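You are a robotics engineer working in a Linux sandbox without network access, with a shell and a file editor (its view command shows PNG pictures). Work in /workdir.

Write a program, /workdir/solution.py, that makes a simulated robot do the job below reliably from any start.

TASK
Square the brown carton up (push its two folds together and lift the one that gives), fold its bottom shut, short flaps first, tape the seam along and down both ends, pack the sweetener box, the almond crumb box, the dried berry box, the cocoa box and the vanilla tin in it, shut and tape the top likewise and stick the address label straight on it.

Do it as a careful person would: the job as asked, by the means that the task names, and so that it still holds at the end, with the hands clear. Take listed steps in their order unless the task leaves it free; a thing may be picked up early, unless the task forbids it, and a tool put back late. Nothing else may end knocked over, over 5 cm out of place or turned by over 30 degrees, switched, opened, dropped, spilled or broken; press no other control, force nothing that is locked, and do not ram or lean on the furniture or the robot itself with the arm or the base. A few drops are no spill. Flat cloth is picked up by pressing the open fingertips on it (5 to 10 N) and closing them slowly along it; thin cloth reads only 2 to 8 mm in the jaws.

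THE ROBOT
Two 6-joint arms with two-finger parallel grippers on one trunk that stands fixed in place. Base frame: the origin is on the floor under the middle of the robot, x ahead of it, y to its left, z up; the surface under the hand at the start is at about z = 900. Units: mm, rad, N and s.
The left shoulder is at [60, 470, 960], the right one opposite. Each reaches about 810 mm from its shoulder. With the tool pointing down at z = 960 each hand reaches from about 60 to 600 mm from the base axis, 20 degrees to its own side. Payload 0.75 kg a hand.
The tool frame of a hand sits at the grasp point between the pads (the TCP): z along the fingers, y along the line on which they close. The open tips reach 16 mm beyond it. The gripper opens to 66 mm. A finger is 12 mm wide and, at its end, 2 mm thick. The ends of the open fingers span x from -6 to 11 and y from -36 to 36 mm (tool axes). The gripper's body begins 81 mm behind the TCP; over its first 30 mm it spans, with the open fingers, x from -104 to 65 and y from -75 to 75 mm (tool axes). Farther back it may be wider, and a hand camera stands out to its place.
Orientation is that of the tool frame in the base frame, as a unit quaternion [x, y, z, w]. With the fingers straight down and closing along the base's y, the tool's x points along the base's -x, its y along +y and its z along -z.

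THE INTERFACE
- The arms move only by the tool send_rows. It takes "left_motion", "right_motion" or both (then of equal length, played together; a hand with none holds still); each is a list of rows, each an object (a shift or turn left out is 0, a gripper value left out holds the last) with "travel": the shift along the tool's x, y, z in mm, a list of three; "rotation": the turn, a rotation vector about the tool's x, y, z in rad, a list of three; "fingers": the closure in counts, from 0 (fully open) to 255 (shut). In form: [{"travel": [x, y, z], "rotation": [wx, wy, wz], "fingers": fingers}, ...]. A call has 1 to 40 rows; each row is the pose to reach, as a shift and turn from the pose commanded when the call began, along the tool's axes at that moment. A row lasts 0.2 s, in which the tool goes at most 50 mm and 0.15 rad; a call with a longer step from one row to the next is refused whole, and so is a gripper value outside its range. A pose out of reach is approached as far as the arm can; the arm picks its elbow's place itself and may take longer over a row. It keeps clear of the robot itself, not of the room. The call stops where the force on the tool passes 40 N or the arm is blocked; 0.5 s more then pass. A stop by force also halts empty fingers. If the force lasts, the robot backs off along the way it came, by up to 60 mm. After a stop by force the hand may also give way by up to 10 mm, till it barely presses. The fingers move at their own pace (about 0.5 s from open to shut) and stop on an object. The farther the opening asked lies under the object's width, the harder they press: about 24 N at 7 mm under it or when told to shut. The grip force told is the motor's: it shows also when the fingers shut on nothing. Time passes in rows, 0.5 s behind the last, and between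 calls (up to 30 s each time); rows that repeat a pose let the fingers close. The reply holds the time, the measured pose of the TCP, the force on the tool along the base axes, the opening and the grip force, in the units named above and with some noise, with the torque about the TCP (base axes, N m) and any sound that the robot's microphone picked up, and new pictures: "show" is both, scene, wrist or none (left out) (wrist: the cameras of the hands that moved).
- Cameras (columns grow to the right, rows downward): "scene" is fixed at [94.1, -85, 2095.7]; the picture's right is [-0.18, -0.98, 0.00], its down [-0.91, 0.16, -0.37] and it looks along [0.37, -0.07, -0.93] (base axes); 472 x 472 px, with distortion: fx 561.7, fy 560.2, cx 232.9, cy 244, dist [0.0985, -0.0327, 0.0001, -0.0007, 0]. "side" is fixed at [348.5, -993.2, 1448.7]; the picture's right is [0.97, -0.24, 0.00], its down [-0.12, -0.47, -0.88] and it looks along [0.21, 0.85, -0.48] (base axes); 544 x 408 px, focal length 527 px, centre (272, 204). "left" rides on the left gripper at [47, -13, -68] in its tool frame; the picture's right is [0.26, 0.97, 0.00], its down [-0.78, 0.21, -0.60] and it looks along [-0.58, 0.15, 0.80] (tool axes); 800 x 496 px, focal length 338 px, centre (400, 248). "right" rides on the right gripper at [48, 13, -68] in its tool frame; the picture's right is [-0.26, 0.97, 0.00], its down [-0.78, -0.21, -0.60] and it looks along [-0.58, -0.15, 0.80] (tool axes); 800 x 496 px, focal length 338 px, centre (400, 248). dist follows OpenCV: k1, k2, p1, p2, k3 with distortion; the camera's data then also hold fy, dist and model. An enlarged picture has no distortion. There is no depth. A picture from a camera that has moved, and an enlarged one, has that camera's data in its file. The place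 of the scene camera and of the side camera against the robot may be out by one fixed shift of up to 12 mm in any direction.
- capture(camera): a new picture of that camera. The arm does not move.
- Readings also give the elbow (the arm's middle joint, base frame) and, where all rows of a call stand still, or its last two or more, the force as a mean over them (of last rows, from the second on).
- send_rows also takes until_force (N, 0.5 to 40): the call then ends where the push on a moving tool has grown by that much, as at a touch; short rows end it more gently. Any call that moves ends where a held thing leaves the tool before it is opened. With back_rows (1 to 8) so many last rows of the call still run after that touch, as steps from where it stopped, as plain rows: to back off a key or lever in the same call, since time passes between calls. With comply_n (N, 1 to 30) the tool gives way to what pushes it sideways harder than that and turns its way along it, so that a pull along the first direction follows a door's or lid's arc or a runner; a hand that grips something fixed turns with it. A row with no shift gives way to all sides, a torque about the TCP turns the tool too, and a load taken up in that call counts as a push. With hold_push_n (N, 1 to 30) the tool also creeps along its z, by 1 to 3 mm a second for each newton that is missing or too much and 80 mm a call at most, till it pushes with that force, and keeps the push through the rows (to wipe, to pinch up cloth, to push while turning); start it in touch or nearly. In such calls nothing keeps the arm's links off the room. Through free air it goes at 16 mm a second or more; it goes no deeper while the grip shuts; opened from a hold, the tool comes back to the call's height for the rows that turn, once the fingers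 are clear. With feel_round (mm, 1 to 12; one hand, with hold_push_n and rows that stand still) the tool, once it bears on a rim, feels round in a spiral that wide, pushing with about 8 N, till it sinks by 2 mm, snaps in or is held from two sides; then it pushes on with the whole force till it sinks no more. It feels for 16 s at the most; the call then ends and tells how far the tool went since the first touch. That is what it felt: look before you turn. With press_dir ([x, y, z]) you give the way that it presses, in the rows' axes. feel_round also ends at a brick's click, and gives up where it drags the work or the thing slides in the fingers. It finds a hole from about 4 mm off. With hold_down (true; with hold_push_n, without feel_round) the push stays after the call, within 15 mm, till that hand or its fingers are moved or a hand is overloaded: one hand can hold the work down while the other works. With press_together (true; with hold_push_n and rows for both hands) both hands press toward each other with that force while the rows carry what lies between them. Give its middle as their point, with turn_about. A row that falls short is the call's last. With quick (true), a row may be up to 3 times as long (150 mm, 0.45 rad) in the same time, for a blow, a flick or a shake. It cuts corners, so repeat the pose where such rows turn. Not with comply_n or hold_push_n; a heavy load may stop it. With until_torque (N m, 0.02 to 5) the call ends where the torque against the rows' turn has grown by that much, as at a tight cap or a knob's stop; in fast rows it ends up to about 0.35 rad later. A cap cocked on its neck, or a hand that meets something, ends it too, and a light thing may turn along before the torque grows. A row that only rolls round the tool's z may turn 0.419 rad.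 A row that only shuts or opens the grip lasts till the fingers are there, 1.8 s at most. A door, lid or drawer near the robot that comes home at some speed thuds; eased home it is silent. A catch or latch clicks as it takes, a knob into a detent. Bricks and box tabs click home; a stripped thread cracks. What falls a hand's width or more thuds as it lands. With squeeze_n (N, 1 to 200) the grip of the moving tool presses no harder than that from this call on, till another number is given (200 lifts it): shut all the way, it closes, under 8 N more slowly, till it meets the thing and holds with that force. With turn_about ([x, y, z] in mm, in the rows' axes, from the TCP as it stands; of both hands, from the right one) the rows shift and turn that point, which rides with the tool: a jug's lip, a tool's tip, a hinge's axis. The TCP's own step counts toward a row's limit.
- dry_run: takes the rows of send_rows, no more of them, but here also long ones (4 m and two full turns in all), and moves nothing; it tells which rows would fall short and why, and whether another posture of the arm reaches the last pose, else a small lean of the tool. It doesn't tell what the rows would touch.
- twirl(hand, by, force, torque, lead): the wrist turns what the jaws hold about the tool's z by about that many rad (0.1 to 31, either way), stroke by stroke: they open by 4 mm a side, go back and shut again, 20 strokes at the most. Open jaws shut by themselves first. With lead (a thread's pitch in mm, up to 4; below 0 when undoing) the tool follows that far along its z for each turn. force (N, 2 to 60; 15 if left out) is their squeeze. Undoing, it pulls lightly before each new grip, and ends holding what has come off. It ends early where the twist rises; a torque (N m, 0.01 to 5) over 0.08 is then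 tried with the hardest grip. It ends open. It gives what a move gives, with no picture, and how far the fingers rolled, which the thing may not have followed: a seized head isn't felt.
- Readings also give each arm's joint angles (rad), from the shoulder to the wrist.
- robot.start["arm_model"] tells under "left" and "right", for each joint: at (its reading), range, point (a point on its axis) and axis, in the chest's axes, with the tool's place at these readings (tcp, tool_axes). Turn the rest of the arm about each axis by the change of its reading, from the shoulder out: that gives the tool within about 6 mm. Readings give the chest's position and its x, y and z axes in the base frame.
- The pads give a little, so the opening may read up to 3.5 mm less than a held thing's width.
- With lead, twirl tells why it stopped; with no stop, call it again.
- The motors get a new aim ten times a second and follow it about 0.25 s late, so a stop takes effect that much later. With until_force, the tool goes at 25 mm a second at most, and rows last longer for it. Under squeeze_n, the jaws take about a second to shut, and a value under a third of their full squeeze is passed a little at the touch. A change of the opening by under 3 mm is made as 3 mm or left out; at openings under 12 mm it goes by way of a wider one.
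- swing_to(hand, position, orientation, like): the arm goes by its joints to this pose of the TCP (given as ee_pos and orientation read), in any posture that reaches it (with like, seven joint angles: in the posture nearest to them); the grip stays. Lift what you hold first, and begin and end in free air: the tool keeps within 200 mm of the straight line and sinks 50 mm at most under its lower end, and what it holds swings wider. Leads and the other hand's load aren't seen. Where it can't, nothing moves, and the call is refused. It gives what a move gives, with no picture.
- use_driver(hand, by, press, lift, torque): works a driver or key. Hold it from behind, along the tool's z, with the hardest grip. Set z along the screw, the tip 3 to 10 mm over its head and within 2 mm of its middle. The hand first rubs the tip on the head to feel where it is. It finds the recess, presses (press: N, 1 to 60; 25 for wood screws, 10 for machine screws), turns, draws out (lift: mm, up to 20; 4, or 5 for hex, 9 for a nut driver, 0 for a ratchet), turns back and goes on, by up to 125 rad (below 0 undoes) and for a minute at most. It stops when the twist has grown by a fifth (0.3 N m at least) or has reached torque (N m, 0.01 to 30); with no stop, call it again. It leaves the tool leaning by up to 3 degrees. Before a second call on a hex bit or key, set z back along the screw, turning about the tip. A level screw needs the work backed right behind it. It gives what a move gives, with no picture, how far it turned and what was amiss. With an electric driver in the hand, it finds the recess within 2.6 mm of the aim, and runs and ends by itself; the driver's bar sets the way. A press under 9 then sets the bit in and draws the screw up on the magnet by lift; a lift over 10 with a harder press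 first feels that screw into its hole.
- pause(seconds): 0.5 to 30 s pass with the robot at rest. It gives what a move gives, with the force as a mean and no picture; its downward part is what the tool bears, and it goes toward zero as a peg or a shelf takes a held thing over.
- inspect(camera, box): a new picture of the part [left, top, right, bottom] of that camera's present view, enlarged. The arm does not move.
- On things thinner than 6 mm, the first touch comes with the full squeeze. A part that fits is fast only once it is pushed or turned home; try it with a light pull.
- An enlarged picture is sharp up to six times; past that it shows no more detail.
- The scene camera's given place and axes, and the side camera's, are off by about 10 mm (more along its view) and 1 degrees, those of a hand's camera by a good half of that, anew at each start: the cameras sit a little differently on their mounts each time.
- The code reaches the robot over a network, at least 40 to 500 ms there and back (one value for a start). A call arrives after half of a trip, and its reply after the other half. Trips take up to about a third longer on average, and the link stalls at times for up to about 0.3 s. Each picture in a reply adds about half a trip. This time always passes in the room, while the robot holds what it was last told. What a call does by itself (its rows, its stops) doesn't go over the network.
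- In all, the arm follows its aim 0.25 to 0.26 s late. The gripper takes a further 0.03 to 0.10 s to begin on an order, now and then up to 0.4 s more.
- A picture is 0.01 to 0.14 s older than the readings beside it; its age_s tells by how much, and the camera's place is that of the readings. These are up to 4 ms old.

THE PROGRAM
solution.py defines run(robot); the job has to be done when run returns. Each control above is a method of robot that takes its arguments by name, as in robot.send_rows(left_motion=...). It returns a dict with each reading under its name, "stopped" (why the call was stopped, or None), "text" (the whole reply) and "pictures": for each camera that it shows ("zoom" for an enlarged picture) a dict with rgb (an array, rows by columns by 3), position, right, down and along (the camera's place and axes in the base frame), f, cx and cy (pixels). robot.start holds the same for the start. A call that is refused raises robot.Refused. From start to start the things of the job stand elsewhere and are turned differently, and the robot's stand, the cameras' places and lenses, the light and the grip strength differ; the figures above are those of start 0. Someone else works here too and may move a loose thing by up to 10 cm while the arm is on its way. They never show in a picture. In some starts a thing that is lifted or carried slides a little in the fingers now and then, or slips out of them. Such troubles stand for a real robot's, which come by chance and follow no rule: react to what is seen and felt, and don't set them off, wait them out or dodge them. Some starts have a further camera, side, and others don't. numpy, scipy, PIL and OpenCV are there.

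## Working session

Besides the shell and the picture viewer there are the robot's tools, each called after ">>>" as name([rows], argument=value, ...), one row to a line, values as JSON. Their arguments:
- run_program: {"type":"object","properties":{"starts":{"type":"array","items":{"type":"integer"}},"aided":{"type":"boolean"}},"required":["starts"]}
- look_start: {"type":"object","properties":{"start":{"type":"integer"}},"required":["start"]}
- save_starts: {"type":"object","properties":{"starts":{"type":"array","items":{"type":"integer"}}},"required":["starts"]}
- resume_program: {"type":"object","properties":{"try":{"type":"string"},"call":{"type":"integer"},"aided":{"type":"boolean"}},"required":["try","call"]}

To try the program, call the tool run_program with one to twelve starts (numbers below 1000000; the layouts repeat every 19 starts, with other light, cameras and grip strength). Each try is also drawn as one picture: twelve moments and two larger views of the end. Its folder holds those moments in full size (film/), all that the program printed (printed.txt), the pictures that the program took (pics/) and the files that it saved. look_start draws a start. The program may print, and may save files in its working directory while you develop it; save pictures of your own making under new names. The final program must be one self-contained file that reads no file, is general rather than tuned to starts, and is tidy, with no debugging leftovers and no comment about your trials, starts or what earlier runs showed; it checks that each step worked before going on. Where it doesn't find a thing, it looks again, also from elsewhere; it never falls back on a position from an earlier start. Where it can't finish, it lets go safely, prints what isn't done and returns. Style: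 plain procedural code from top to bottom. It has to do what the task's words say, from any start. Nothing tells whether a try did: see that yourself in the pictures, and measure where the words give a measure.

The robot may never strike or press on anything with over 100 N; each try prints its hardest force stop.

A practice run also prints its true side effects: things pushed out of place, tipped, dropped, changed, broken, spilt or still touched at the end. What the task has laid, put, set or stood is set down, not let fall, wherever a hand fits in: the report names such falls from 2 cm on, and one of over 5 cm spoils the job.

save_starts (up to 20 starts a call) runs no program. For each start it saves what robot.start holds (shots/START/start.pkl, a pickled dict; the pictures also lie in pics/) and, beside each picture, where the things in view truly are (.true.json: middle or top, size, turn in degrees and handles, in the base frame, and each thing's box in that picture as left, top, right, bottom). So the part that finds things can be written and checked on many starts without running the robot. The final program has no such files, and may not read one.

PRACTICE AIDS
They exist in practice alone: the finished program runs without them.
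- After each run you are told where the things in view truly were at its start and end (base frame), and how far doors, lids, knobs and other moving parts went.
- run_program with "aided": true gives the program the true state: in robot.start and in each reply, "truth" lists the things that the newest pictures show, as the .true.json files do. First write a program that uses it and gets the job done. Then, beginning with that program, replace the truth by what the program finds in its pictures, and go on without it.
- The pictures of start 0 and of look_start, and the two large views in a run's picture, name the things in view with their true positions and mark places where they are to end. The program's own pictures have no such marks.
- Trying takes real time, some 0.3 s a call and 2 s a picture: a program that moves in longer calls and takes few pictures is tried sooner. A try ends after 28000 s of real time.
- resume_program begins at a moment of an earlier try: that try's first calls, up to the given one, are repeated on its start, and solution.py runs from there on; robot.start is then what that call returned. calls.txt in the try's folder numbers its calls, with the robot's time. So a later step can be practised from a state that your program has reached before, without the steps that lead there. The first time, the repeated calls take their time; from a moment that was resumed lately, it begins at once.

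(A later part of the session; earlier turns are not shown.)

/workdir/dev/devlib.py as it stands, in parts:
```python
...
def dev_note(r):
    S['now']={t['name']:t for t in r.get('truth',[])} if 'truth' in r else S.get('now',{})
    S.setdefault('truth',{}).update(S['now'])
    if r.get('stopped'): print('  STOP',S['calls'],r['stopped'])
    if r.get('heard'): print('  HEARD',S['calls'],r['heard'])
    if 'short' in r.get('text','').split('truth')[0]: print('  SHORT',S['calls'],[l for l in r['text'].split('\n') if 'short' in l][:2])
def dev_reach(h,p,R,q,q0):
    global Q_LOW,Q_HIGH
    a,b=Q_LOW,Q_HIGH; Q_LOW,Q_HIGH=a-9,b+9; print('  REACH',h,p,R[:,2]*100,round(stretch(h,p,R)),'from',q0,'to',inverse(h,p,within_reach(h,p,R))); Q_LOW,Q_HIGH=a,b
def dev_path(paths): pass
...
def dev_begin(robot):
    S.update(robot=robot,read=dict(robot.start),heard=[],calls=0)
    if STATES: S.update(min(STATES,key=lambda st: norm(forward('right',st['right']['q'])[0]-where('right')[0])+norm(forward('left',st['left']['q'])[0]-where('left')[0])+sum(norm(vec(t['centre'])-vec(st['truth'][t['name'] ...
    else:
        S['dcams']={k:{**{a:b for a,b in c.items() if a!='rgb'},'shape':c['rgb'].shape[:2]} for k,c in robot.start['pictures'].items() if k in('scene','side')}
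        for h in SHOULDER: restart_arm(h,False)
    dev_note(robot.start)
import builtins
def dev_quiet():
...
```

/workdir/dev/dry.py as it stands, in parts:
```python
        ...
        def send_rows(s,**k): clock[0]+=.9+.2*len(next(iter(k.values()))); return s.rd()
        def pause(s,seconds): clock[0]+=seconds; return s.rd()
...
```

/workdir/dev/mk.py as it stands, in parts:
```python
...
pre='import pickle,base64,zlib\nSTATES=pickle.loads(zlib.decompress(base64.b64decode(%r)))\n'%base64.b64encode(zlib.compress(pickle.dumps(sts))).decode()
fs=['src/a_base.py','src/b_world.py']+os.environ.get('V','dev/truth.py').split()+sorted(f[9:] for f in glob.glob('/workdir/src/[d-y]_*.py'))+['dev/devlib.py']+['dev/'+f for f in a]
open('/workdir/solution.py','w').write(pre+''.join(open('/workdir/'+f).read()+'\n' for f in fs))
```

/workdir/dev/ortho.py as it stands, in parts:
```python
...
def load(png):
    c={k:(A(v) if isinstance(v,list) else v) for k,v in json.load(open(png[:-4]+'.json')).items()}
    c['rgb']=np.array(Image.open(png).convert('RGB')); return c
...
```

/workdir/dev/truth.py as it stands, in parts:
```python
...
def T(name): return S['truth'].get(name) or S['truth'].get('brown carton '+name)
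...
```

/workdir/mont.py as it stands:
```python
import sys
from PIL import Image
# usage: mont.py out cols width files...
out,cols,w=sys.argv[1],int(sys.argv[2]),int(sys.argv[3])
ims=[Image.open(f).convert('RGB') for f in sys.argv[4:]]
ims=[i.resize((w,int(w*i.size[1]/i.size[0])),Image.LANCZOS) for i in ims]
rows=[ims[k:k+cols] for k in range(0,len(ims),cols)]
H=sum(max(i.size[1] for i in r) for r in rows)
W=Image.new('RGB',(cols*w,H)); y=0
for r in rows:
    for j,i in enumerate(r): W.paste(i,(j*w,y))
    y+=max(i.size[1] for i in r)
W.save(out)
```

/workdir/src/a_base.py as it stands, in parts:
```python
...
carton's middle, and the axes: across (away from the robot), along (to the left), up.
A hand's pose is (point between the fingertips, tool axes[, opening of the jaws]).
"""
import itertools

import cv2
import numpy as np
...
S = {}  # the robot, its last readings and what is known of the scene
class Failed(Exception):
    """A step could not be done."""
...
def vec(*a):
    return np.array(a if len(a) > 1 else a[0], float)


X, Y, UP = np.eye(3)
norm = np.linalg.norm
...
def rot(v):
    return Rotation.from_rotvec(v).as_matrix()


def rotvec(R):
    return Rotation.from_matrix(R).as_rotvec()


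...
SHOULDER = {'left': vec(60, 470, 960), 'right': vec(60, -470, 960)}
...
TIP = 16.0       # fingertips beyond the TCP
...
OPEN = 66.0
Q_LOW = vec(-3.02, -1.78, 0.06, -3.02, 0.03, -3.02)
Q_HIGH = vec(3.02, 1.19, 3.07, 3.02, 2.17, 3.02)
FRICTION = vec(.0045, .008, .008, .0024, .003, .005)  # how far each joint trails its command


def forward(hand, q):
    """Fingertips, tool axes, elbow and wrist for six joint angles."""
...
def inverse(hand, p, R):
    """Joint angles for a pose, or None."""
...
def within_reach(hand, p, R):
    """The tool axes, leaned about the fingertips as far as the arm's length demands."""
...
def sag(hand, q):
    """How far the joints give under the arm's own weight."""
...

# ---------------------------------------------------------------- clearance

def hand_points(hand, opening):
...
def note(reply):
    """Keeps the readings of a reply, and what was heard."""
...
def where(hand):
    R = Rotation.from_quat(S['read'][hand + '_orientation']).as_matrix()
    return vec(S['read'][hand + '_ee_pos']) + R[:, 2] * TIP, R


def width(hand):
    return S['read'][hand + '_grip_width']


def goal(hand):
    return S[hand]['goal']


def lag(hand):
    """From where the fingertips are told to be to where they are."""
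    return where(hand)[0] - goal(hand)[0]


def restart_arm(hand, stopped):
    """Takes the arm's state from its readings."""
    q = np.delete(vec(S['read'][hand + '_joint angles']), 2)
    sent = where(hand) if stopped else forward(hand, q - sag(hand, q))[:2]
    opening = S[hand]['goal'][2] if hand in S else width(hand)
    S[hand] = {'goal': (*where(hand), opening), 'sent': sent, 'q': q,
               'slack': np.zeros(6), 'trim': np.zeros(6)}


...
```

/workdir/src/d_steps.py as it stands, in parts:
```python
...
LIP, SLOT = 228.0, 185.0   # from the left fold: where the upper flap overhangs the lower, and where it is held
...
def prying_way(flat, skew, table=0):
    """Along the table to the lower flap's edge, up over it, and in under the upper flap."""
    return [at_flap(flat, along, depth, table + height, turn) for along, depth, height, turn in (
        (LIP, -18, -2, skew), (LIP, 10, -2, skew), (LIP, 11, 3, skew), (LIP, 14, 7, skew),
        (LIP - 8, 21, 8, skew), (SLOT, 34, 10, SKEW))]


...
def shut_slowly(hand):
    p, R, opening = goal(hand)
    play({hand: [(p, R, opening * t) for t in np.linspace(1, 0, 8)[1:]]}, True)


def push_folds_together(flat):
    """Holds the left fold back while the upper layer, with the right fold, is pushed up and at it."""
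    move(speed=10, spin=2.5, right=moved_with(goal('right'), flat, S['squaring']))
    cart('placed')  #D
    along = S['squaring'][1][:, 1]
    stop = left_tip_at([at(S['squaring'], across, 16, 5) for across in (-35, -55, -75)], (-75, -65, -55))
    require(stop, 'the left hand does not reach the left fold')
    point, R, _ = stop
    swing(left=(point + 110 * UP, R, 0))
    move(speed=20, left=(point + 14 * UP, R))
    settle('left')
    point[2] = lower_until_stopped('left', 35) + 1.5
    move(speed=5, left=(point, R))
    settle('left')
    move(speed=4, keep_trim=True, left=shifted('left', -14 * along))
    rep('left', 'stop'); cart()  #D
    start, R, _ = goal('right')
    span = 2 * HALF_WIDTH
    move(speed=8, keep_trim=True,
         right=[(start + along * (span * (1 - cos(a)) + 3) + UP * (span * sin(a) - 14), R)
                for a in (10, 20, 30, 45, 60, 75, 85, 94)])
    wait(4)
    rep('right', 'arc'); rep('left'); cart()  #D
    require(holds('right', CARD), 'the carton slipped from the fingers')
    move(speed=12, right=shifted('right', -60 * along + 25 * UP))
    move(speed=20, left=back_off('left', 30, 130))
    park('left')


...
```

```bash
cd /workdir; ls runs/049_start16 runs/046_start16 runs/044_start16 runs/052_start16; sed -n '/^def run/,$p' runs/052_start16/solution.py | cut -c1-240; cut -c1-200 runs/052_start16/printed.txt | head -40; python3 - <<'EOF'
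import json,glob
t=json.load(open(glob.glob('/workdir/shots/1/pics/*scene.true.json')[0]))
for x in (t if isinstance(t,list) else t['things']):
    if 'gun' in x['name'] or 'label' in x['name'] or 'tin' in x['name']: print(x)
EOF
```

```text
runs/044_start16:
calls.txt
ck_mid.pkl
film
film.png
pics
printed.txt
s0.png
s1.png
s2.png
solution.py

runs/046_start16:
calls.txt
ck_edge.pkl
film
film.png
pics
printed.txt
s0.png
s1.png
s2.png
solution.py

runs/049_start16:
calls.txt
ck_back.pkl
film
film.png
pics
printed.txt
s0.png
s1.png
solution.py

runs/052_start16:
calls.txt
ck_laid.pkl
ck_over.pkl
film
film.png
pics
printed.txt
s0.png
s1.png
s2.png
s3.png
solution.py
def run(robot):
    init(robot,STATE)
    P,K=kframe(); H=1071; R=K@tilt(-90,22,90)
    move(left=by('left',0,0,120),v=25); move(left=tip(P(0,70,H+80),K@tilt(-90,15,90)),v=25); settle('left'); lab(); ckpt('over')
    move(left=tip(P(0,52,H+50),K@tilt(-90,15,90)),v=8); lab(); move(left=[tip(P(0,60,H+25),R),tip(P(0,65,H+4),R)],v=5); rep('left'); lab(); zoom('side',P(0,20,H),110,'s0')
    move(left=by('left',0,0,5),fingers={'left':215}); rep('left'); lab(); zoom('side',P(0,20,H),110,'s1')
    move(left=by('left',K@A(0,35,0)),v=4); rep('left'); lab(); zoom('side',P(0,20,H),110,'s2')
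    move(left=by('left',K@A(0,40,30)),v=10); lab(); cart(); zoom('side',P(0,20,H),110,'s3'); ckpt('laid')

    K [ 377.  -235.5] 19.3
     label {'centre': [374.0, -205.0, 1129.0], 'yaw': -158.0, 'tilt': 30, 'foot_top_z': [1102.0, 1157.0]}
CKPT over 246
     label {'centre': [379.0, -222.0, 1105.0], 'yaw': -158.0, 'tilt': 30, 'foot_top_z': [1078.0, 1132.0]}
248  l p [ 350.7 -160.6 1083.1] e [ 0.1 -0.5  2.1] [-0.2 -0.5  0.2] F [  7. -13.   4.] w 0.3
     label {'centre': [378.0, -217.0, 1079.0], 'yaw': -158.0, 'tilt': 2, 'foot_top_z': [1071.0, 1087.0]}
250  l p [ 349.6 -160.5 1084.3] e [-1.  -0.4 -1.7] [ 0.3  0.1 -0.1] F [-2.  1. -4.] w 10.2
     label {'centre': [377.0, -215.0, 1078.0], 'yaw': -158.0, 'tilt': 3, 'foot_top_z': [1071.0, 1084.0]}
252  l p [ 338.  -128.2 1081.3] e [-1.1 -1.1 -4.7] [ 0.4 -0.2 -0.3] F [  7. -11.  -0.] w 10.2
     label {'centre': [363.0, -185.0, 1076.0], 'yaw': -161.0, 'tilt': 5, 'foot_top_z': [1071.0, 1081.0]}
     label {'centre': [345.0, -144.0, 1091.0], 'yaw': -165.0, 'tilt': 36, 'foot_top_z': [1071.0, 1110.0]}
     C[ 268 -174 1021] y-77 t90 Bb=90.2 Bw=91.8 Fb=90.1 Lb=90.8 Lt=-0.8 Lw=88.2 Rb=89.9
CKPT laid 255
{'name': 'vanilla tin', 'centre': [400.0, -20.0, 934.0], 'size': [43.0, 43.0, 40.0], 'yaw': -90.0, 'tilt': 0, 'foot_top_z': [914.0, 954.0], 'box': [118, 233, 138, 251]}
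{'name': 'address label', 'centre': [521.0, 150.0, 989.0], 'size': [76.0, 114.0, 0.0], 'yaw': -90.0, 'tilt': 0, 'foot_top_z': [988.0, 990.0], 'box': [42, 153, 87, 203]}
```

```bash
cd /workdir; rm -f pics/m.png; python3 mont.py pics/m.png 3 500 runs/049_start16/s0.png runs/049_start16/s1.png runs/046_start16/s0.png runs/046_start16/s1.png runs/046_start16/s2.png runs/044_start16/s1.png
```

```text
(no output)
```

View /workdir/pics/m.png

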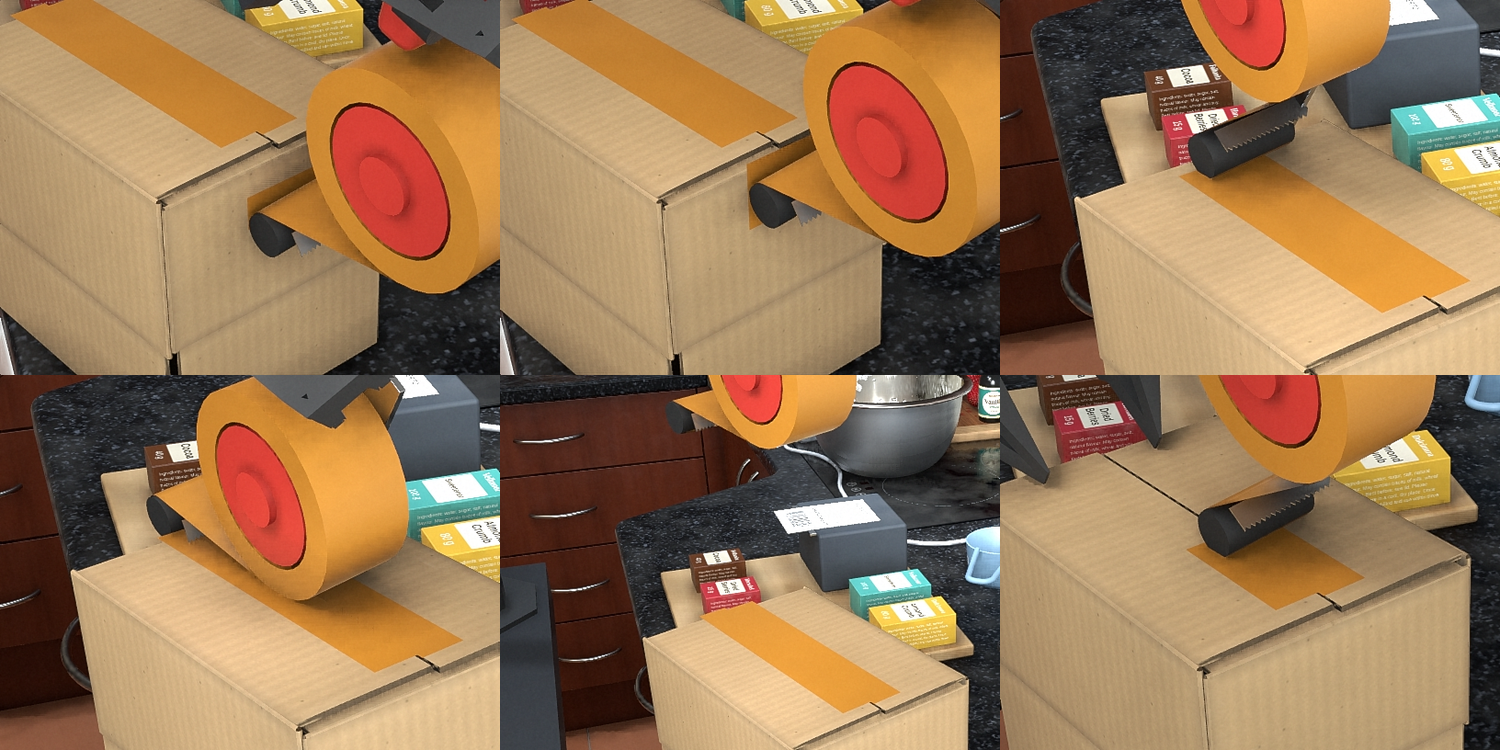

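```bash
cd /workdir; cat dev/fit_k.py; (cd dev; python3 fit_k.py 2>&1 | tail -12); python3 - <<'EOF'
import pickle
s=pickle.load(open('/workdir/shots/1/start.pkl','rb'))
for h in('left','right'):
    m=s['arm_model'][h]
    print(h,[j['range'] for j in (m['joints'] if 'joints' in m else m)])
EOF
grep -n "def tau" -A8 dev/lib.py
```

```text
exec(open('/workdir/dev/lib.py').read())
np.set_printoptions(precision=2)
def jac(h,q):
    p,R=fk(h,q)[:2]; J=np.zeros((6,6))
    for i in range(6):
        d=np.zeros(6); d[i]=1e-5; p2,R2=fk(h,q+d)[:2]; J[:,i]=np.r_[(p2-p)/1000,logr(R2@R.T)]/1e-5
    return J
L=pickle.load(open('/workdir/runs/047_start16/log.pkl','rb'))
for h in SH:
    X=[];Y=[]
    for hh,qc,qm,F,M,d,n in L:
        if hh!=h: continue
        tau=jac(h,qm).T@np.r_[F,M]; X.append(qm-qc); Y.append(tau); print(h[0],n,(1000*(qm-qc-sag(h,qm))).round(0),tau)
    X=A(X);Y=A(Y)
    for j in range(6): k=np.polyfit(X[:,j],Y[:,j],1); print(j,k,np.std(np.polyval(k,X[:,j])-Y[:,j]).round(2))
r 229 [-28.   1.  17. -23.   6. -23.] [-2.27  2.84  5.29 -1.82  2.38 -0.59]
r 230 [-28.   2.  15. -21.   7. -24.] [-2.09  2.51  5.07 -1.73  2.42 -0.59]
r 231 [-26.   0.  11. -19.   9. -22.] [-1.99  2.55  5.11 -1.66  2.48 -0.52]
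r 232 [-24.   2.  13. -18.   9. -22.] [-1.98  3.27  5.41 -1.61  2.45 -0.51]
r 233 [-23.   1.  15. -18.   8. -20.] [-1.94  3.    5.55 -1.53  2.71 -0.47]
r 234 [-23.   2.  14. -17.   8. -21.] [-1.71  3.07  5.29 -1.41  2.54 -0.45]
0 [74.3  -0.14] 0.38
1 [-53.22   2.7 ] 1.46
2 [334.88  -2.27] 1.55
3 [67.36 -0.13] 0.49
4 [242.01  -1.8 ] 1.82
5 [23.27  0.02] 0.11Traceback (most recent call last):
  File "<stdin>", line 5, in <module>
TypeError: string indices must be integers, not 'str'
```

```bash
cd /workdir; ls runs/*/*.pkl | grep -v ck_; cat dev/fit_sag.py | head -30; python3 - <<'EOF'
import pickle
s=pickle.load(open('/workdir/shots/1/start.pkl','rb'))
m=s['arm_model']['left']
print(type(m)); print(m if not isinstance(m,dict) else {k:(v if k!='joints' else v) for k,v in m.items()})
EOF
```

```text
runs/006_start16/grip.pkl
runs/009_start16/log.pkl
runs/009_start25/log.pkl
runs/047_start16/log.pkl
exec(open('/workdir/dev/lib0.py').read())
np.set_printoptions(precision=4)
E=[];Gs=[];Ds=[];Id=[]
for ri,run in enumerate(['009_start16','009_start25']):
    log=pickle.load(open(f'/workdir/runs/{run}/log.pkl','rb'))
    for h in SH:
        qc=A([l[h][0] for l in log]); qm=A([l[h][1] for l in log])
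        G=[]
        for q in qc:
            p,R,el,w=fk(h,q); u=A(np.cos(q[0]*SGN[h]),np.sin(q[0]*SGN[h]),0)
            F=unit(w-el); ax5=R@Rz_(-SGN[h]*q[5])[:,1]; tz=np.cross(R[:,2],[0,0,-1])
            G.append([(el-SH[h])@u/300,(w-el)@u/300,R[:,2]@u,tz@F*SGN[h],tz@ax5,np.cross(R[:,0],[0,0,-1])@R[:,2]*SGN[h]])
        E.append(qm-qc);Gs.append(G);Ds.append(np.diff(qm,axis=0,prepend=qm[:1]));Id+= [len(E)]*len(qc)
e=np.vstack(E);G=np.vstack(Gs);D=np.vstack(Ds);Id=A(Id)
for j in range(6):
    d=D[:,j]; m=np.abs(d)>0.004
    cols={0:[],1:[0,1,2],2:[1,2],3:[3],4:[4],5:[5]}[j]
    X=np.column_stack([np.sign(d)]+[G[:,c] for c in cols])
    k=np.linalg.lstsq(X[m],e[m,j],rcond=None)[0]
    print('  j',j,k,'res %.4f'%np.std((X@k-e[:,j])[m]))
    r=(e[:,j]-X[:,1:]@k[1:])*np.sign(d)
    print('     ',[(b,round(1000*r[(abs(d)>=a)&(abs(d)<b)].mean(),1),round(1000*r[(abs(d)>=a)&(abs(d)<b)].std(),1)) for a,b in [(.002,.01),(.01,.03),(.03,.1),(.1,.3),(.3,3)]].__repr__().replace('np.float64',''))
<class 'dict'>
{'at': [-0.00593, -0.04712, 0.0, 1.43536, 0.00122, 1.7743, -0.00506], 'range': [[-3.05433, 3.05433], [-1.81514, 1.22173], [0.0, 0.0], [0.03491, 3.10669], [-3.05433, 3.05433], [-1.8326, 2.19911], [-3.05433, 3.05433]], 'point': [[60.0, 470.0, -48.0], [60.0, 470.0, 0.0], [60.0, 470.0, 0.0], [105.3, 470.3, 302.5], [302.0, 471.4, 338.8], [400.3, 472.0, 357.0], [398.2, 471.9, 252.2]], 'axis': [[0.0, 0.0, -1.0], [-0.0059, 1.0, 0.0], [0.0, 0.0, 0.0], [-0.0059, 1.0, 0.0], [-0.9833, -0.0058, -0.1817], [-0.0057, 1.0, -0.0011], [0.0208, 0.0012, 0.9998]], 'slides': [False, False, False, False, False, False, False], 'tcp': [396.3, 471.7, 157.3], 'tool_axes': [[-0.9998, -0.0014, 0.02], [-0.0015, 1.0, -0.0012], [-0.02, -0.0012, -0.9998]]}
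```

```bash
cd /workdir; cat > /tmp/fk.py <<'EOF'
import pickle,numpy as np
exec(open('/workdir/src/a_base.py').read())
np.set_printoptions(precision=2,suppress=True,linewidth=200)
def jac(h,q):
    p,R=forward(h,q)[:2]; p=p-16*R[:,2]; J=np.zeros((6,6))
    for i in range(6):
        d=np.zeros(6); d[i]=1e-5; p2,R2=forward(h,q+d)[:2]; p2=p2-16*R2[:,2]; J[:,i]=np.r_[(p2-p)/1000,rotvec(R2@R.T)]/1e-5
    return J
L=pickle.load(open('/workdir/runs/047_start16/log.pkl','rb'))
for hh,qc,qm,F,M,d,n in L:
    print(hh[0],n,qm.round(2),(1000*(qm-qc-sag(hh,qm))).round(0),jac(hh,qm).T@np.r_[F,M],np.round(F))
l=pickle.load(open('/workdir/runs/009_start16/log.pkl','rb')); print(l[3])
EOF
python3 /tmp/fk.py
```

```text
r 206 [ 0.31 -0.33  1.64  0.55  1.03  0.13] [ 7. 11. -9. -7.  0. 18.] [-0.35 -0.05 -2.35  0.63 -1.53  0.27] [6. 3. 5.]
r 207 [ 0.41 -0.33  1.65  0.48  0.98  0.21] [ -6.   6.   1.   7.   4. -13.] [-0.7  -0.11 -1.11 -0.06 -0.56 -0.06] [ 3. -0.  3.]
r 208 [ 0.41 -0.35  1.7   0.51  0.92  0.19] [ -6.  -3. -15.  18.  -2.   8.] [-0.72 -2.24 -4.19  0.93 -1.78  0.41] [ 5.  1. 10.]
r 209 [ 0.41 -0.27  1.46  0.44  1.11  0.28] [ -6.   1.  15.   4.   5. -16.] [ 0.17  3.17  5.5  -0.97  2.62 -0.15] [ -6.  -4. -13.]
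r 210 [ 0.66 -0.06  0.88 -0.2   1.57  0.22] [-8.  5.  3. 11. 10. 10.] [-0.51  3.11  5.02  0.28  3.29  0.19] [ -7.  -6. -16.]
r 211 [ 0.06 -0.07  0.9   0.22  1.57 -0.21] [ 1.  6.  3. -4. 10.  6.] [ 0.75  3.47  5.11 -0.    3.09  0.19] [ -8.   1. -16.]
l 214 [ 1.1   0.6   0.88  0.15  0.72 -0.2 ] [ -2.   4. -20.  -8.  -5.   6.] [-0.12 -2.81 -4.32 -0.   -2.69 -0.08] [  6. -13.   7.]
l 215 [ 1.11  0.58  0.92  0.16  0.68 -0.21] [ -0.  -7. -23.  -8. -10.   3.] [-0.89 -5.31 -5.66 -0.18 -2.94 -0.18] [  6. -10.  10.]
l 216 [ 1.11  0.57  0.95  0.16  0.65 -0.22] [ -0. -17. -28. -10. -12.   3.] [-1.38 -6.37 -6.27 -0.32 -3.09 -0.25] [ 6. -9. 11.]
l 217 [ 1.11  0.56  0.98  0.17  0.61 -0.23] [ -0. -28. -30. -11. -22.   0.] [-0.2  -8.76 -7.63 -0.13 -3.34 -0.32] [ 4. -8. 14.]
l 218 [ 1.11  0.56  1.    0.18  0.57 -0.24] [  1. -39. -38.  -8. -27.  -1.] [  0.19 -11.14  -8.76  -0.11  -3.61  -0.39] [ 2. -5. 17.]
r 222 [ 0.2  -0.34  1.65  0.13  1.05 -0.18] [-9. 17. -3. -7. 10. -2.] [-0.93  1.38 -0.87 -0.39 -1.16 -0.07] [ 8. -1.  1.]
l 222 [ 1.11  0.56  1.    0.18  0.57 -0.25] [  1. -41. -34.  -5. -27.  -6.] [ -0.12 -10.65  -8.29  -0.25  -3.33  -0.48] [ 2. -4. 16.]
r 223 [ 0.22 -0.34  1.65  0.1   1.05 -0.16] [-14.  19.  -5. -13.   8.  -9.] [-1.67  1.14 -1.64 -0.98 -1.49 -0.28] [10. -2.  3.]
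l 223 [ 1.11  0.56  1.    0.18  0.57 -0.25] [  1. -41. -34.  -5. -27.  -6.] [ -0.28 -11.67  -8.89  -0.22  -3.53  -0.45] [ 2. -4. 18.]
r 224 [ 0.24 -0.34  1.66  0.07  1.04 -0.13] [-20.  19.  -5. -17.   6. -12.] [-2.2   0.71 -1.68 -1.36 -1.37 -0.36] [ 9. -4.  3.]
l 224 [ 1.11  0.56  1.    0.18  0.57 -0.25] [  1. -41. -34.  -5. -27.  -6.] [  0.32 -10.89  -8.19  -0.15  -3.17  -0.44] [ 1. -3. 17.]
r 225 [ 0.26 -0.34  1.66  0.05  1.04 -0.1 ] [-30.  21.  -5. -16.   8. -23.] [-2.    1.29 -0.73 -1.42 -0.98 -0.46] [ 8. -3.  1.]
l 225 [ 1.11  0.56  1.    0.18  0.57 -0.25] [  1. -41. -32.  -5. -29.  -6.] [  0.14 -11.21  -8.46  -0.16  -3.32  -0.44] [ 1. -3. 17.]
r 226 [ 0.29 -0.34  1.66  0.02  1.04 -0.07] [-30.  19.  -4. -22.   9. -22.] [-2.54  0.95 -1.79 -1.8  -1.55 -0.56] [10. -4.  3.]
l 226 [ 1.11  0.56  1.    0.18  0.57 -0.25] [  3. -41. -32.  -5. -29.  -6.] [ -0.62 -11.05  -8.29  -0.3   -3.25  -0.45] [ 2. -3. 17.]
r 227 [ 0.32 -0.34  1.66 -0.01  1.04 -0.04] [-33.  17.  -4. -27.   8. -24.] [-2.73  0.55 -1.26 -1.99 -0.95 -0.62] [ 8. -5.  2.]
l 227 [ 1.11  0.56  1.    0.18  0.57 -0.25] [  3. -43. -32.  -5. -29.  -8.] [ -0.43 -11.41  -8.56  -0.28  -3.39  -0.47] [ 2. -3. 17.]
r 229 [ 0.32 -0.33  1.62 -0.01  1.08 -0.04] [-28.   1.  17. -23.   6. -23.] [-2.27  2.84  5.29 -1.82  2.38 -0.59] [ -4.  -8. -12.]
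r 230 [ 0.32 -0.32  1.57 -0.    1.11 -0.04] [-28.   2.  15. -21.   7. -24.] [-2.09  2.51  5.07 -1.73  2.42 -0.59] [ -5.  -7. -12.]
r 231 [ 0.32 -0.31  1.52 -0.    1.15 -0.04] [-26.   0.  11. -19.   9. -22.] [-1.99  2.55  5.11 -1.66  2.48 -0.52] [ -5.  -7. -12.]
r 232 [ 0.32 -0.3   1.48 -0.    1.18 -0.04] [-24.   2.  13. -18.   9. -22.] [-1.98  3.27  5.41 -1.61  2.45 -0.51] [ -4.  -7. -13.]
r 233 [ 0.33 -0.28  1.43 -0.    1.22 -0.04] [-23.   1.  15. -18.   8. -20.] [-1.94  3.    5.55 -1.53  2.71 -0.47] [ -5.  -7. -14.]
r 234 [ 0.33 -0.27  1.38 -0.    1.25 -0.04] [-23.   2.  14. -17.   8. -21.] [-1.71  3.07  5.29 -1.41  2.54 -0.45] [ -5.  -6. -13.]
{'left': (array([ 0.52, -0.48,  1.96,  0.19,  1.14,  0.24]), array([ 0.53, -0.46,  1.96,  0.18,  1.15,  0.24]), (array([ 314.9,  283.1, 1105.6]), array([[-0.89,  0.3 ,  0.33],
       [ 0.16,  0.91, -0.38],
       [-0.42, -0.29, -0.86]])), array([ 2.5, -2.5,  1.9]), (array([ 314.59,  284.62, 1111.2 ]), array([[-0.89,  0.3 ,  0.35],
       [ 0.15,  0.91, -0.4 ],
       [-0.43, -0.3 , -0.85]]))), 'right': (array([ 0.37,  0.11,  1.36,  0.39,  1.02, -0.31]), array([ 0.38,  0.14,  1.37,  0.38,  1.02, -0.31]), (array([ 514.8, -222. , 1116.2]), array([[-0.68, -0.6 ,  0.42],
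       [-0.38,  0.78,  0.5 ],
       [-0.63,  0.19, -0.76]])), array([9.8, 5.6, 4.7]), (array([ 514.64, -225.88, 1133.87]), array([[-0.66, -0.6 ,  0.44],
       [-0.36,  0.78,  0.52],
       [-0.66,  0.18, -0.73]])))}
```

```bash
cd /workdir
python3 - <<'EOF'
s=open('src/a_base.py').read()
s=s.replace('''A hand's pose is (point between the fingertips, tool axes[, opening of the jaws]).''','''A hand's pose is (point between the fingertips, tool axes[, opening of the jaws[, force that it exerts]]).''')
s=s.replace('''FRICTION = vec(.0045, .008, .008, .0024, .003, .005)  # how far each joint trails its command
''','''FRICTION = vec(.0045, .008, .008, .0024, .003, .005)  # how far each joint trails its command
STIFFNESS = vec(75, 180, 180, 68, 45, 23) * 1000      # N mm a rad
NO_FORCE = np.zeros(3)
''')
s=s.replace('''# ---------------------------------------------------------------- clearance
''','''def give(hand, q, force, lever):
    """How far the joints give when a point of the tool exerts a force."""
    def point(angles):
        tip, R = forward(hand, angles)[:2]
        return tip + R @ lever

    if not force.any():
        return 0
    return vec([(point(q + step) - point(q)) @ force for step in np.eye(6) * 1e-4]) / 1e-4 / STIFFNESS


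# ---------------------------------------------------------------- clearance
''')
a=s.index('def restart_arm('); 
new='''def restart_arm(hand):
    """Takes a free arm's state from its readings."""
    q = np.delete(vec(S['read'][hand + '_joint angles']), 2)
    arm = S.setdefault(hand, {'goal': (None, None, width(hand)), 'lever': np.zeros(3)})
    arm.update(goal=(*where(hand), arm['goal'][2], NO_FORCE), sent=forward(hand, q - sag(hand, q))[:2],
               q=q, slack=np.zeros(6), trim=np.zeros(6))


def in_full(pose, last):
    """A pose with the last opening and with no force, unless it gives them."""
    return (*pose, *(last[2], NO_FORCE)[len(pose) - 2:])


def between(a, b, t):
    """The pose at the share t of the way from a to b."""
    return (a[0] + (b[0] - a[0]) * t, a[1] @ rot(rotvec(a[1].T @ b[1]) * t),
            *(u + (v - u) * t for u, v in zip(a[2:], b[2:])))


def rows_needed(a, b, speed, spin):
    turn = np.degrees(norm(rotvec(a[1].T @ b[1])))
    harder = norm(b[3] - a[3]) if len(a) > 3 else 0
    return max(1, int(np.ceil(max(norm(b[0] - a[0]) / speed, turn / spin, harder / 1.5) - 1e-6)))


def commands(hand, path, keep_trim):
    """What to tell the arm so that it follows the path despite sag, friction and the force that it exerts."""
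    arm, out = dict(S[hand]), []
    for pose in path:
        p, R, opening, force = in_full(pose, arm['goal'])
        if not keep_trim:
            moved = norm(p - arm['goal'][0]) / 200 + norm(rotvec(R.T @ arm['goal'][1]))
            arm['trim'] = arm['trim'] * np.exp(-moved)
        R = within_reach(hand, p, R)
        aimed = p + arm['trim'][:3]
        q = inverse(hand, aimed, within_reach(hand, aimed, rot(arm['trim'][3:]) @ R))
        if q is None or np.abs(q - arm['q']).max() > 1.2:
            dev_reach(hand, p, R, q, arm['q'])  #D
            raise Failed(f'the {hand} hand cannot reach {p.round()}')
        arm['slack'] = np.clip(arm['slack'] + 2 * (q - arm['q']) / FRICTION, -1, 1)
        arm['q'], arm['goal'] = q, (p, R, opening, force)
        told = q - sag(hand, q) + FRICTION * arm['slack'] + give(hand, q, force, arm['lever'])
        out.append((*forward(hand, told)[:2], opening))
    return out, arm


def row(start, pose):
    tcp, tcp0 = pose[0] - pose[1][:, 2] * TIP, start[0] - start[1][:, 2] * TIP
    return {'travel': ((tcp - tcp0) @ start[1]).tolist(),
            'rotation': rotvec(start[1].T @ pose[1]).tolist(),
            'fingers': int(round(255 * (1 - np.clip(pose[2] / OPEN, 0, 1))))}


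def play(paths, keep_trim=False, stops=1):
    """Runs equally long lists of poses, one for each moving hand. It goes on after so many stops."""
    planned = {h: commands(h, path, keep_trim) for h, path in paths.items()}
    dev_path(paths)  #D
    poses, places = {h: [(*S[h]['sent'], planned[h][0][0][2])] for h in paths}, []
    for place, step in enumerate(zip(*(planned[h][0] for h in paths))):
        n = max(rows_needed(poses[h][-1], pose, 46, 8.4) for h, pose in zip(paths, step))
        places += [place] * n
        for h, pose in zip(paths, step):
            last = poses[h][-1]
            poses[h] += [between(last, pose, k / n) for k in range(1, n + 1)]
    done, size = 0, int(np.ceil(len(places) / np.ceil(len(places) / 40)))
    while done < len(places):
        end = min(len(places), done + size)
        for h in paths:
            for k in range(done + 1, end + 1):
                if norm(rotvec(poses[h][done][1].T @ poses[h][k][1])) > 2.8:
                    end = min(end, k - 1)
        motion = {h + '_motion': [row(poses[h][done], pose) for pose in poses[h][done + 1:end + 1]]
                  for h in paths}
        for h in paths:
            S[h] = {**planned[h][1], 'sent': poses[h][end][:2]}
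        reply = note(S['robot'].send_rows(**motion))
        if reply.get('stopped'):
            found = re.search(r'row (\\d+)', reply['stopped'])
            place = places[min(done + int(found[1]), end) - 1 if found else done]
            return go_on({h: path[place:] for h, path in paths.items()}, reply['stopped'], keep_trim, stops)
        if 'out of reach' in reply['text']:
            for h in paths:
                restart_arm(h)
            raise Failed('a pose was out of reach')
        done = end


def go_on(rest, why, keep_trim, stops):
    """Plays the rest of a motion after a stop, at which both hands' commands fell back to their readings."""
    length = len(next(iter(rest.values())))
    paths = {h: rest.get(h, [goal(h)] * length) for h in SHOULDER}
    for h in SHOULDER:
        trim = S[h]['trim']
        restart_arm(h)
        S[h].update(sent=where(h), trim=trim)
    slipped = 'left the tool' in why
    if not (slipped or stops):
        raise Failed('the arm was stopped')
    for h in SHOULDER:
        first = in_full(paths[h][0], goal(h))
        paths[h] = [between(goal(h), first, k / 5) for k in range(1, 5)] + paths[h]
    play(paths, keep_trim, stops - (not slipped))


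def move(speed=30, spin=7, keep_trim=False, **ways):
    """Moves hands together through a pose or a list of poses, at mm and degrees a row."""
    ways = {h: way if isinstance(way, list) else [way] for h, way in ways.items()}
    paths, last = {h: [] for h in ways}, {h: goal(h) for h in ways}
    for i in range(max(map(len, ways.values()))):
        to = {h: in_full(way[min(i, len(way) - 1)], last[h]) for h, way in ways.items()}
        n = max(rows_needed(last[h], to[h], speed, spin) for h in ways)
        for h in ways:
            paths[h] += [between(last[h], to[h], k / n) for k in range(1, n + 1)]
        last = to
    play(paths, keep_trim)


def shifted(hand, offset):
    return goal(hand)[0] + offset, *goal(hand)[1:3]


def jaws(hand, opening):
    """Opens or shuts the jaws and gives the width that they come to."""
    p, R, _, force = goal(hand)
    play({hand: [(p, R, opening, force)]}, True)
    return width(hand)


def wait(seconds):
    note(S['robot'].pause(seconds=seconds))


def settle(*hands, within=1.2):
    """Trims the commands until free hands are where they are told to be."""
    for _ in range(3):
        off = [h for h in hands if within < norm(lag(h)) < 15]
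        if not off:
            return
        for h in off:
            error = np.concatenate([lag(h), rotvec(where(h)[1] @ goal(h)[1].T)])
            S[h]['trim'] = S[h]['trim'] - 0.8 * error
        play({h: [goal(h)] for h in off}, True)


def lower_until_stopped(hand, most, step=5):
    """Lowers a hand until it stays behind its command, and gives its fingertips' height."""
    for _ in range(int(np.ceil(most / step))):
        move(speed=step, keep_trim=True, **{hand: shifted(hand, -step * UP)})
        if lag(hand)[2] > 4.5:
            return where(hand)[0][2]
    raise Failed(f'the {hand} hand met nothing below it')


def press_down(hand, newtons):
    """Presses on what is just under the fingertips, and gives their height."""
    for _ in range(3):
        p, R, opening, force = goal(hand)
        move(speed=6, keep_trim=True, **{hand: (p + UP * lag(hand)[2] * force.any(), R, opening, -newtons * UP)})
        if abs(lag(hand)[2]) < 4:
            break
    return where(hand)[0][2]


def joint_path(hand, pose):
    """Poses on the way to one far off, with the joints turning evenly."""
    p, R, opening, _ = in_full(pose, goal(hand))
    q0, q1 = S[hand]['q'], inverse(hand, p, within_reach(hand, p, R))
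    if q1 is None:
        dev_reach(hand, p, R, q1, q0)  #D
        raise Failed(f'the {hand} hand cannot reach {p.round()}')
    n = int(np.abs(q1 - q0).max() / 0.15) + 2
    return [(*forward(hand, q0 + (q1 - q0) * k / n)[:2], opening) for k in range(1, n + 1)]


def swing(speed=44, **poses):
    """Brings hands to far poses through free air."""
    move(speed=speed, spin=8.2, **{h: joint_path(h, pose) for h, pose in poses.items()})
'''
s=s[:a]+new
s=s.replace("import itertools\n","import itertools\nimport re\n")
s=s.replace("Q_LOW = vec(-3.02, -1.78, 0.06, -3.02, 0.03, -3.02)\nQ_HIGH = vec(3.02, 1.19, 3.07, 3.02, 2.17, 3.02)","Q_LOW = vec(-3.02, -1.78, 0.06, -3.02, 0.03, -3.02)\nQ_HIGH = vec(3.02, 1.19, 3.07, 3.02, 2.17, 3.02)")
open('src/a_base.py','w').write(s)

s=open('dev/devlib.py').read()
s=s.replace("restart_arm(h,False)","restart_arm(h)")
s=s.replace("    dev_note(robot.start)\n","    for h in SHOULDER: S[h].setdefault('lever',np.zeros(3)); S[h]['goal']=in_full(S[h]['goal'],S[h]['goal'])\n    dev_note(robot.start)\n")
open('dev/devlib.py','w').write(s)

s=open('src/d_steps.py').read()
s=s.replace("    p, R, opening = goal(hand)\n    play({hand: [(p, R, opening * t)","    p, R, opening, _ = goal(hand)\n    play({hand: [(p, R, opening * t)")
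s=s.replace("start, R, _ = goal('right')","start, R = goal('right')[:2]")
s=s.replace("""        (LIP, -18, -2, skew), (LIP, 10, -2, skew), (LIP, 11, 3, skew), (LIP, 14, 7, skew),""","""        (LIP, -18, 4, skew), (LIP, -13, 1, skew), (LIP, 10, 1, skew), (LIP, 11, 4, skew), (LIP, 14, 7, skew),""")
open('src/d_steps.py','w').write(s)
EOF
grep -n "goal(" src/d_steps.py | cut -c1-140
```

```text
21:    return shifted(hand, -by * goal(hand)[1][:, 2] + rise * UP)
112:    R = goal('right')[1]
133:    move(speed=20, right=[(where('right')[0] + up * UP, goal('right')[1]) for up in (5, 120)])
168:        move(speed=20, left=[(where('left')[0] + up * UP, goal('left')[1]) for up in (5, 120)])
176:    p, R, opening, _ = goal(hand)
182:    move(speed=10, spin=2.5, right=moved_with(goal('right'), flat, S['squaring']))
196:    start, R = goal('right')[:2]
236:    p, R = goal('right')[:2]
244:    move(speed=5, right=(where('right')[0], goal('right')[1]))
266:            move(speed=8, spin=2.5, right=moved_with(goal('right'), carton, S['bench']))
```

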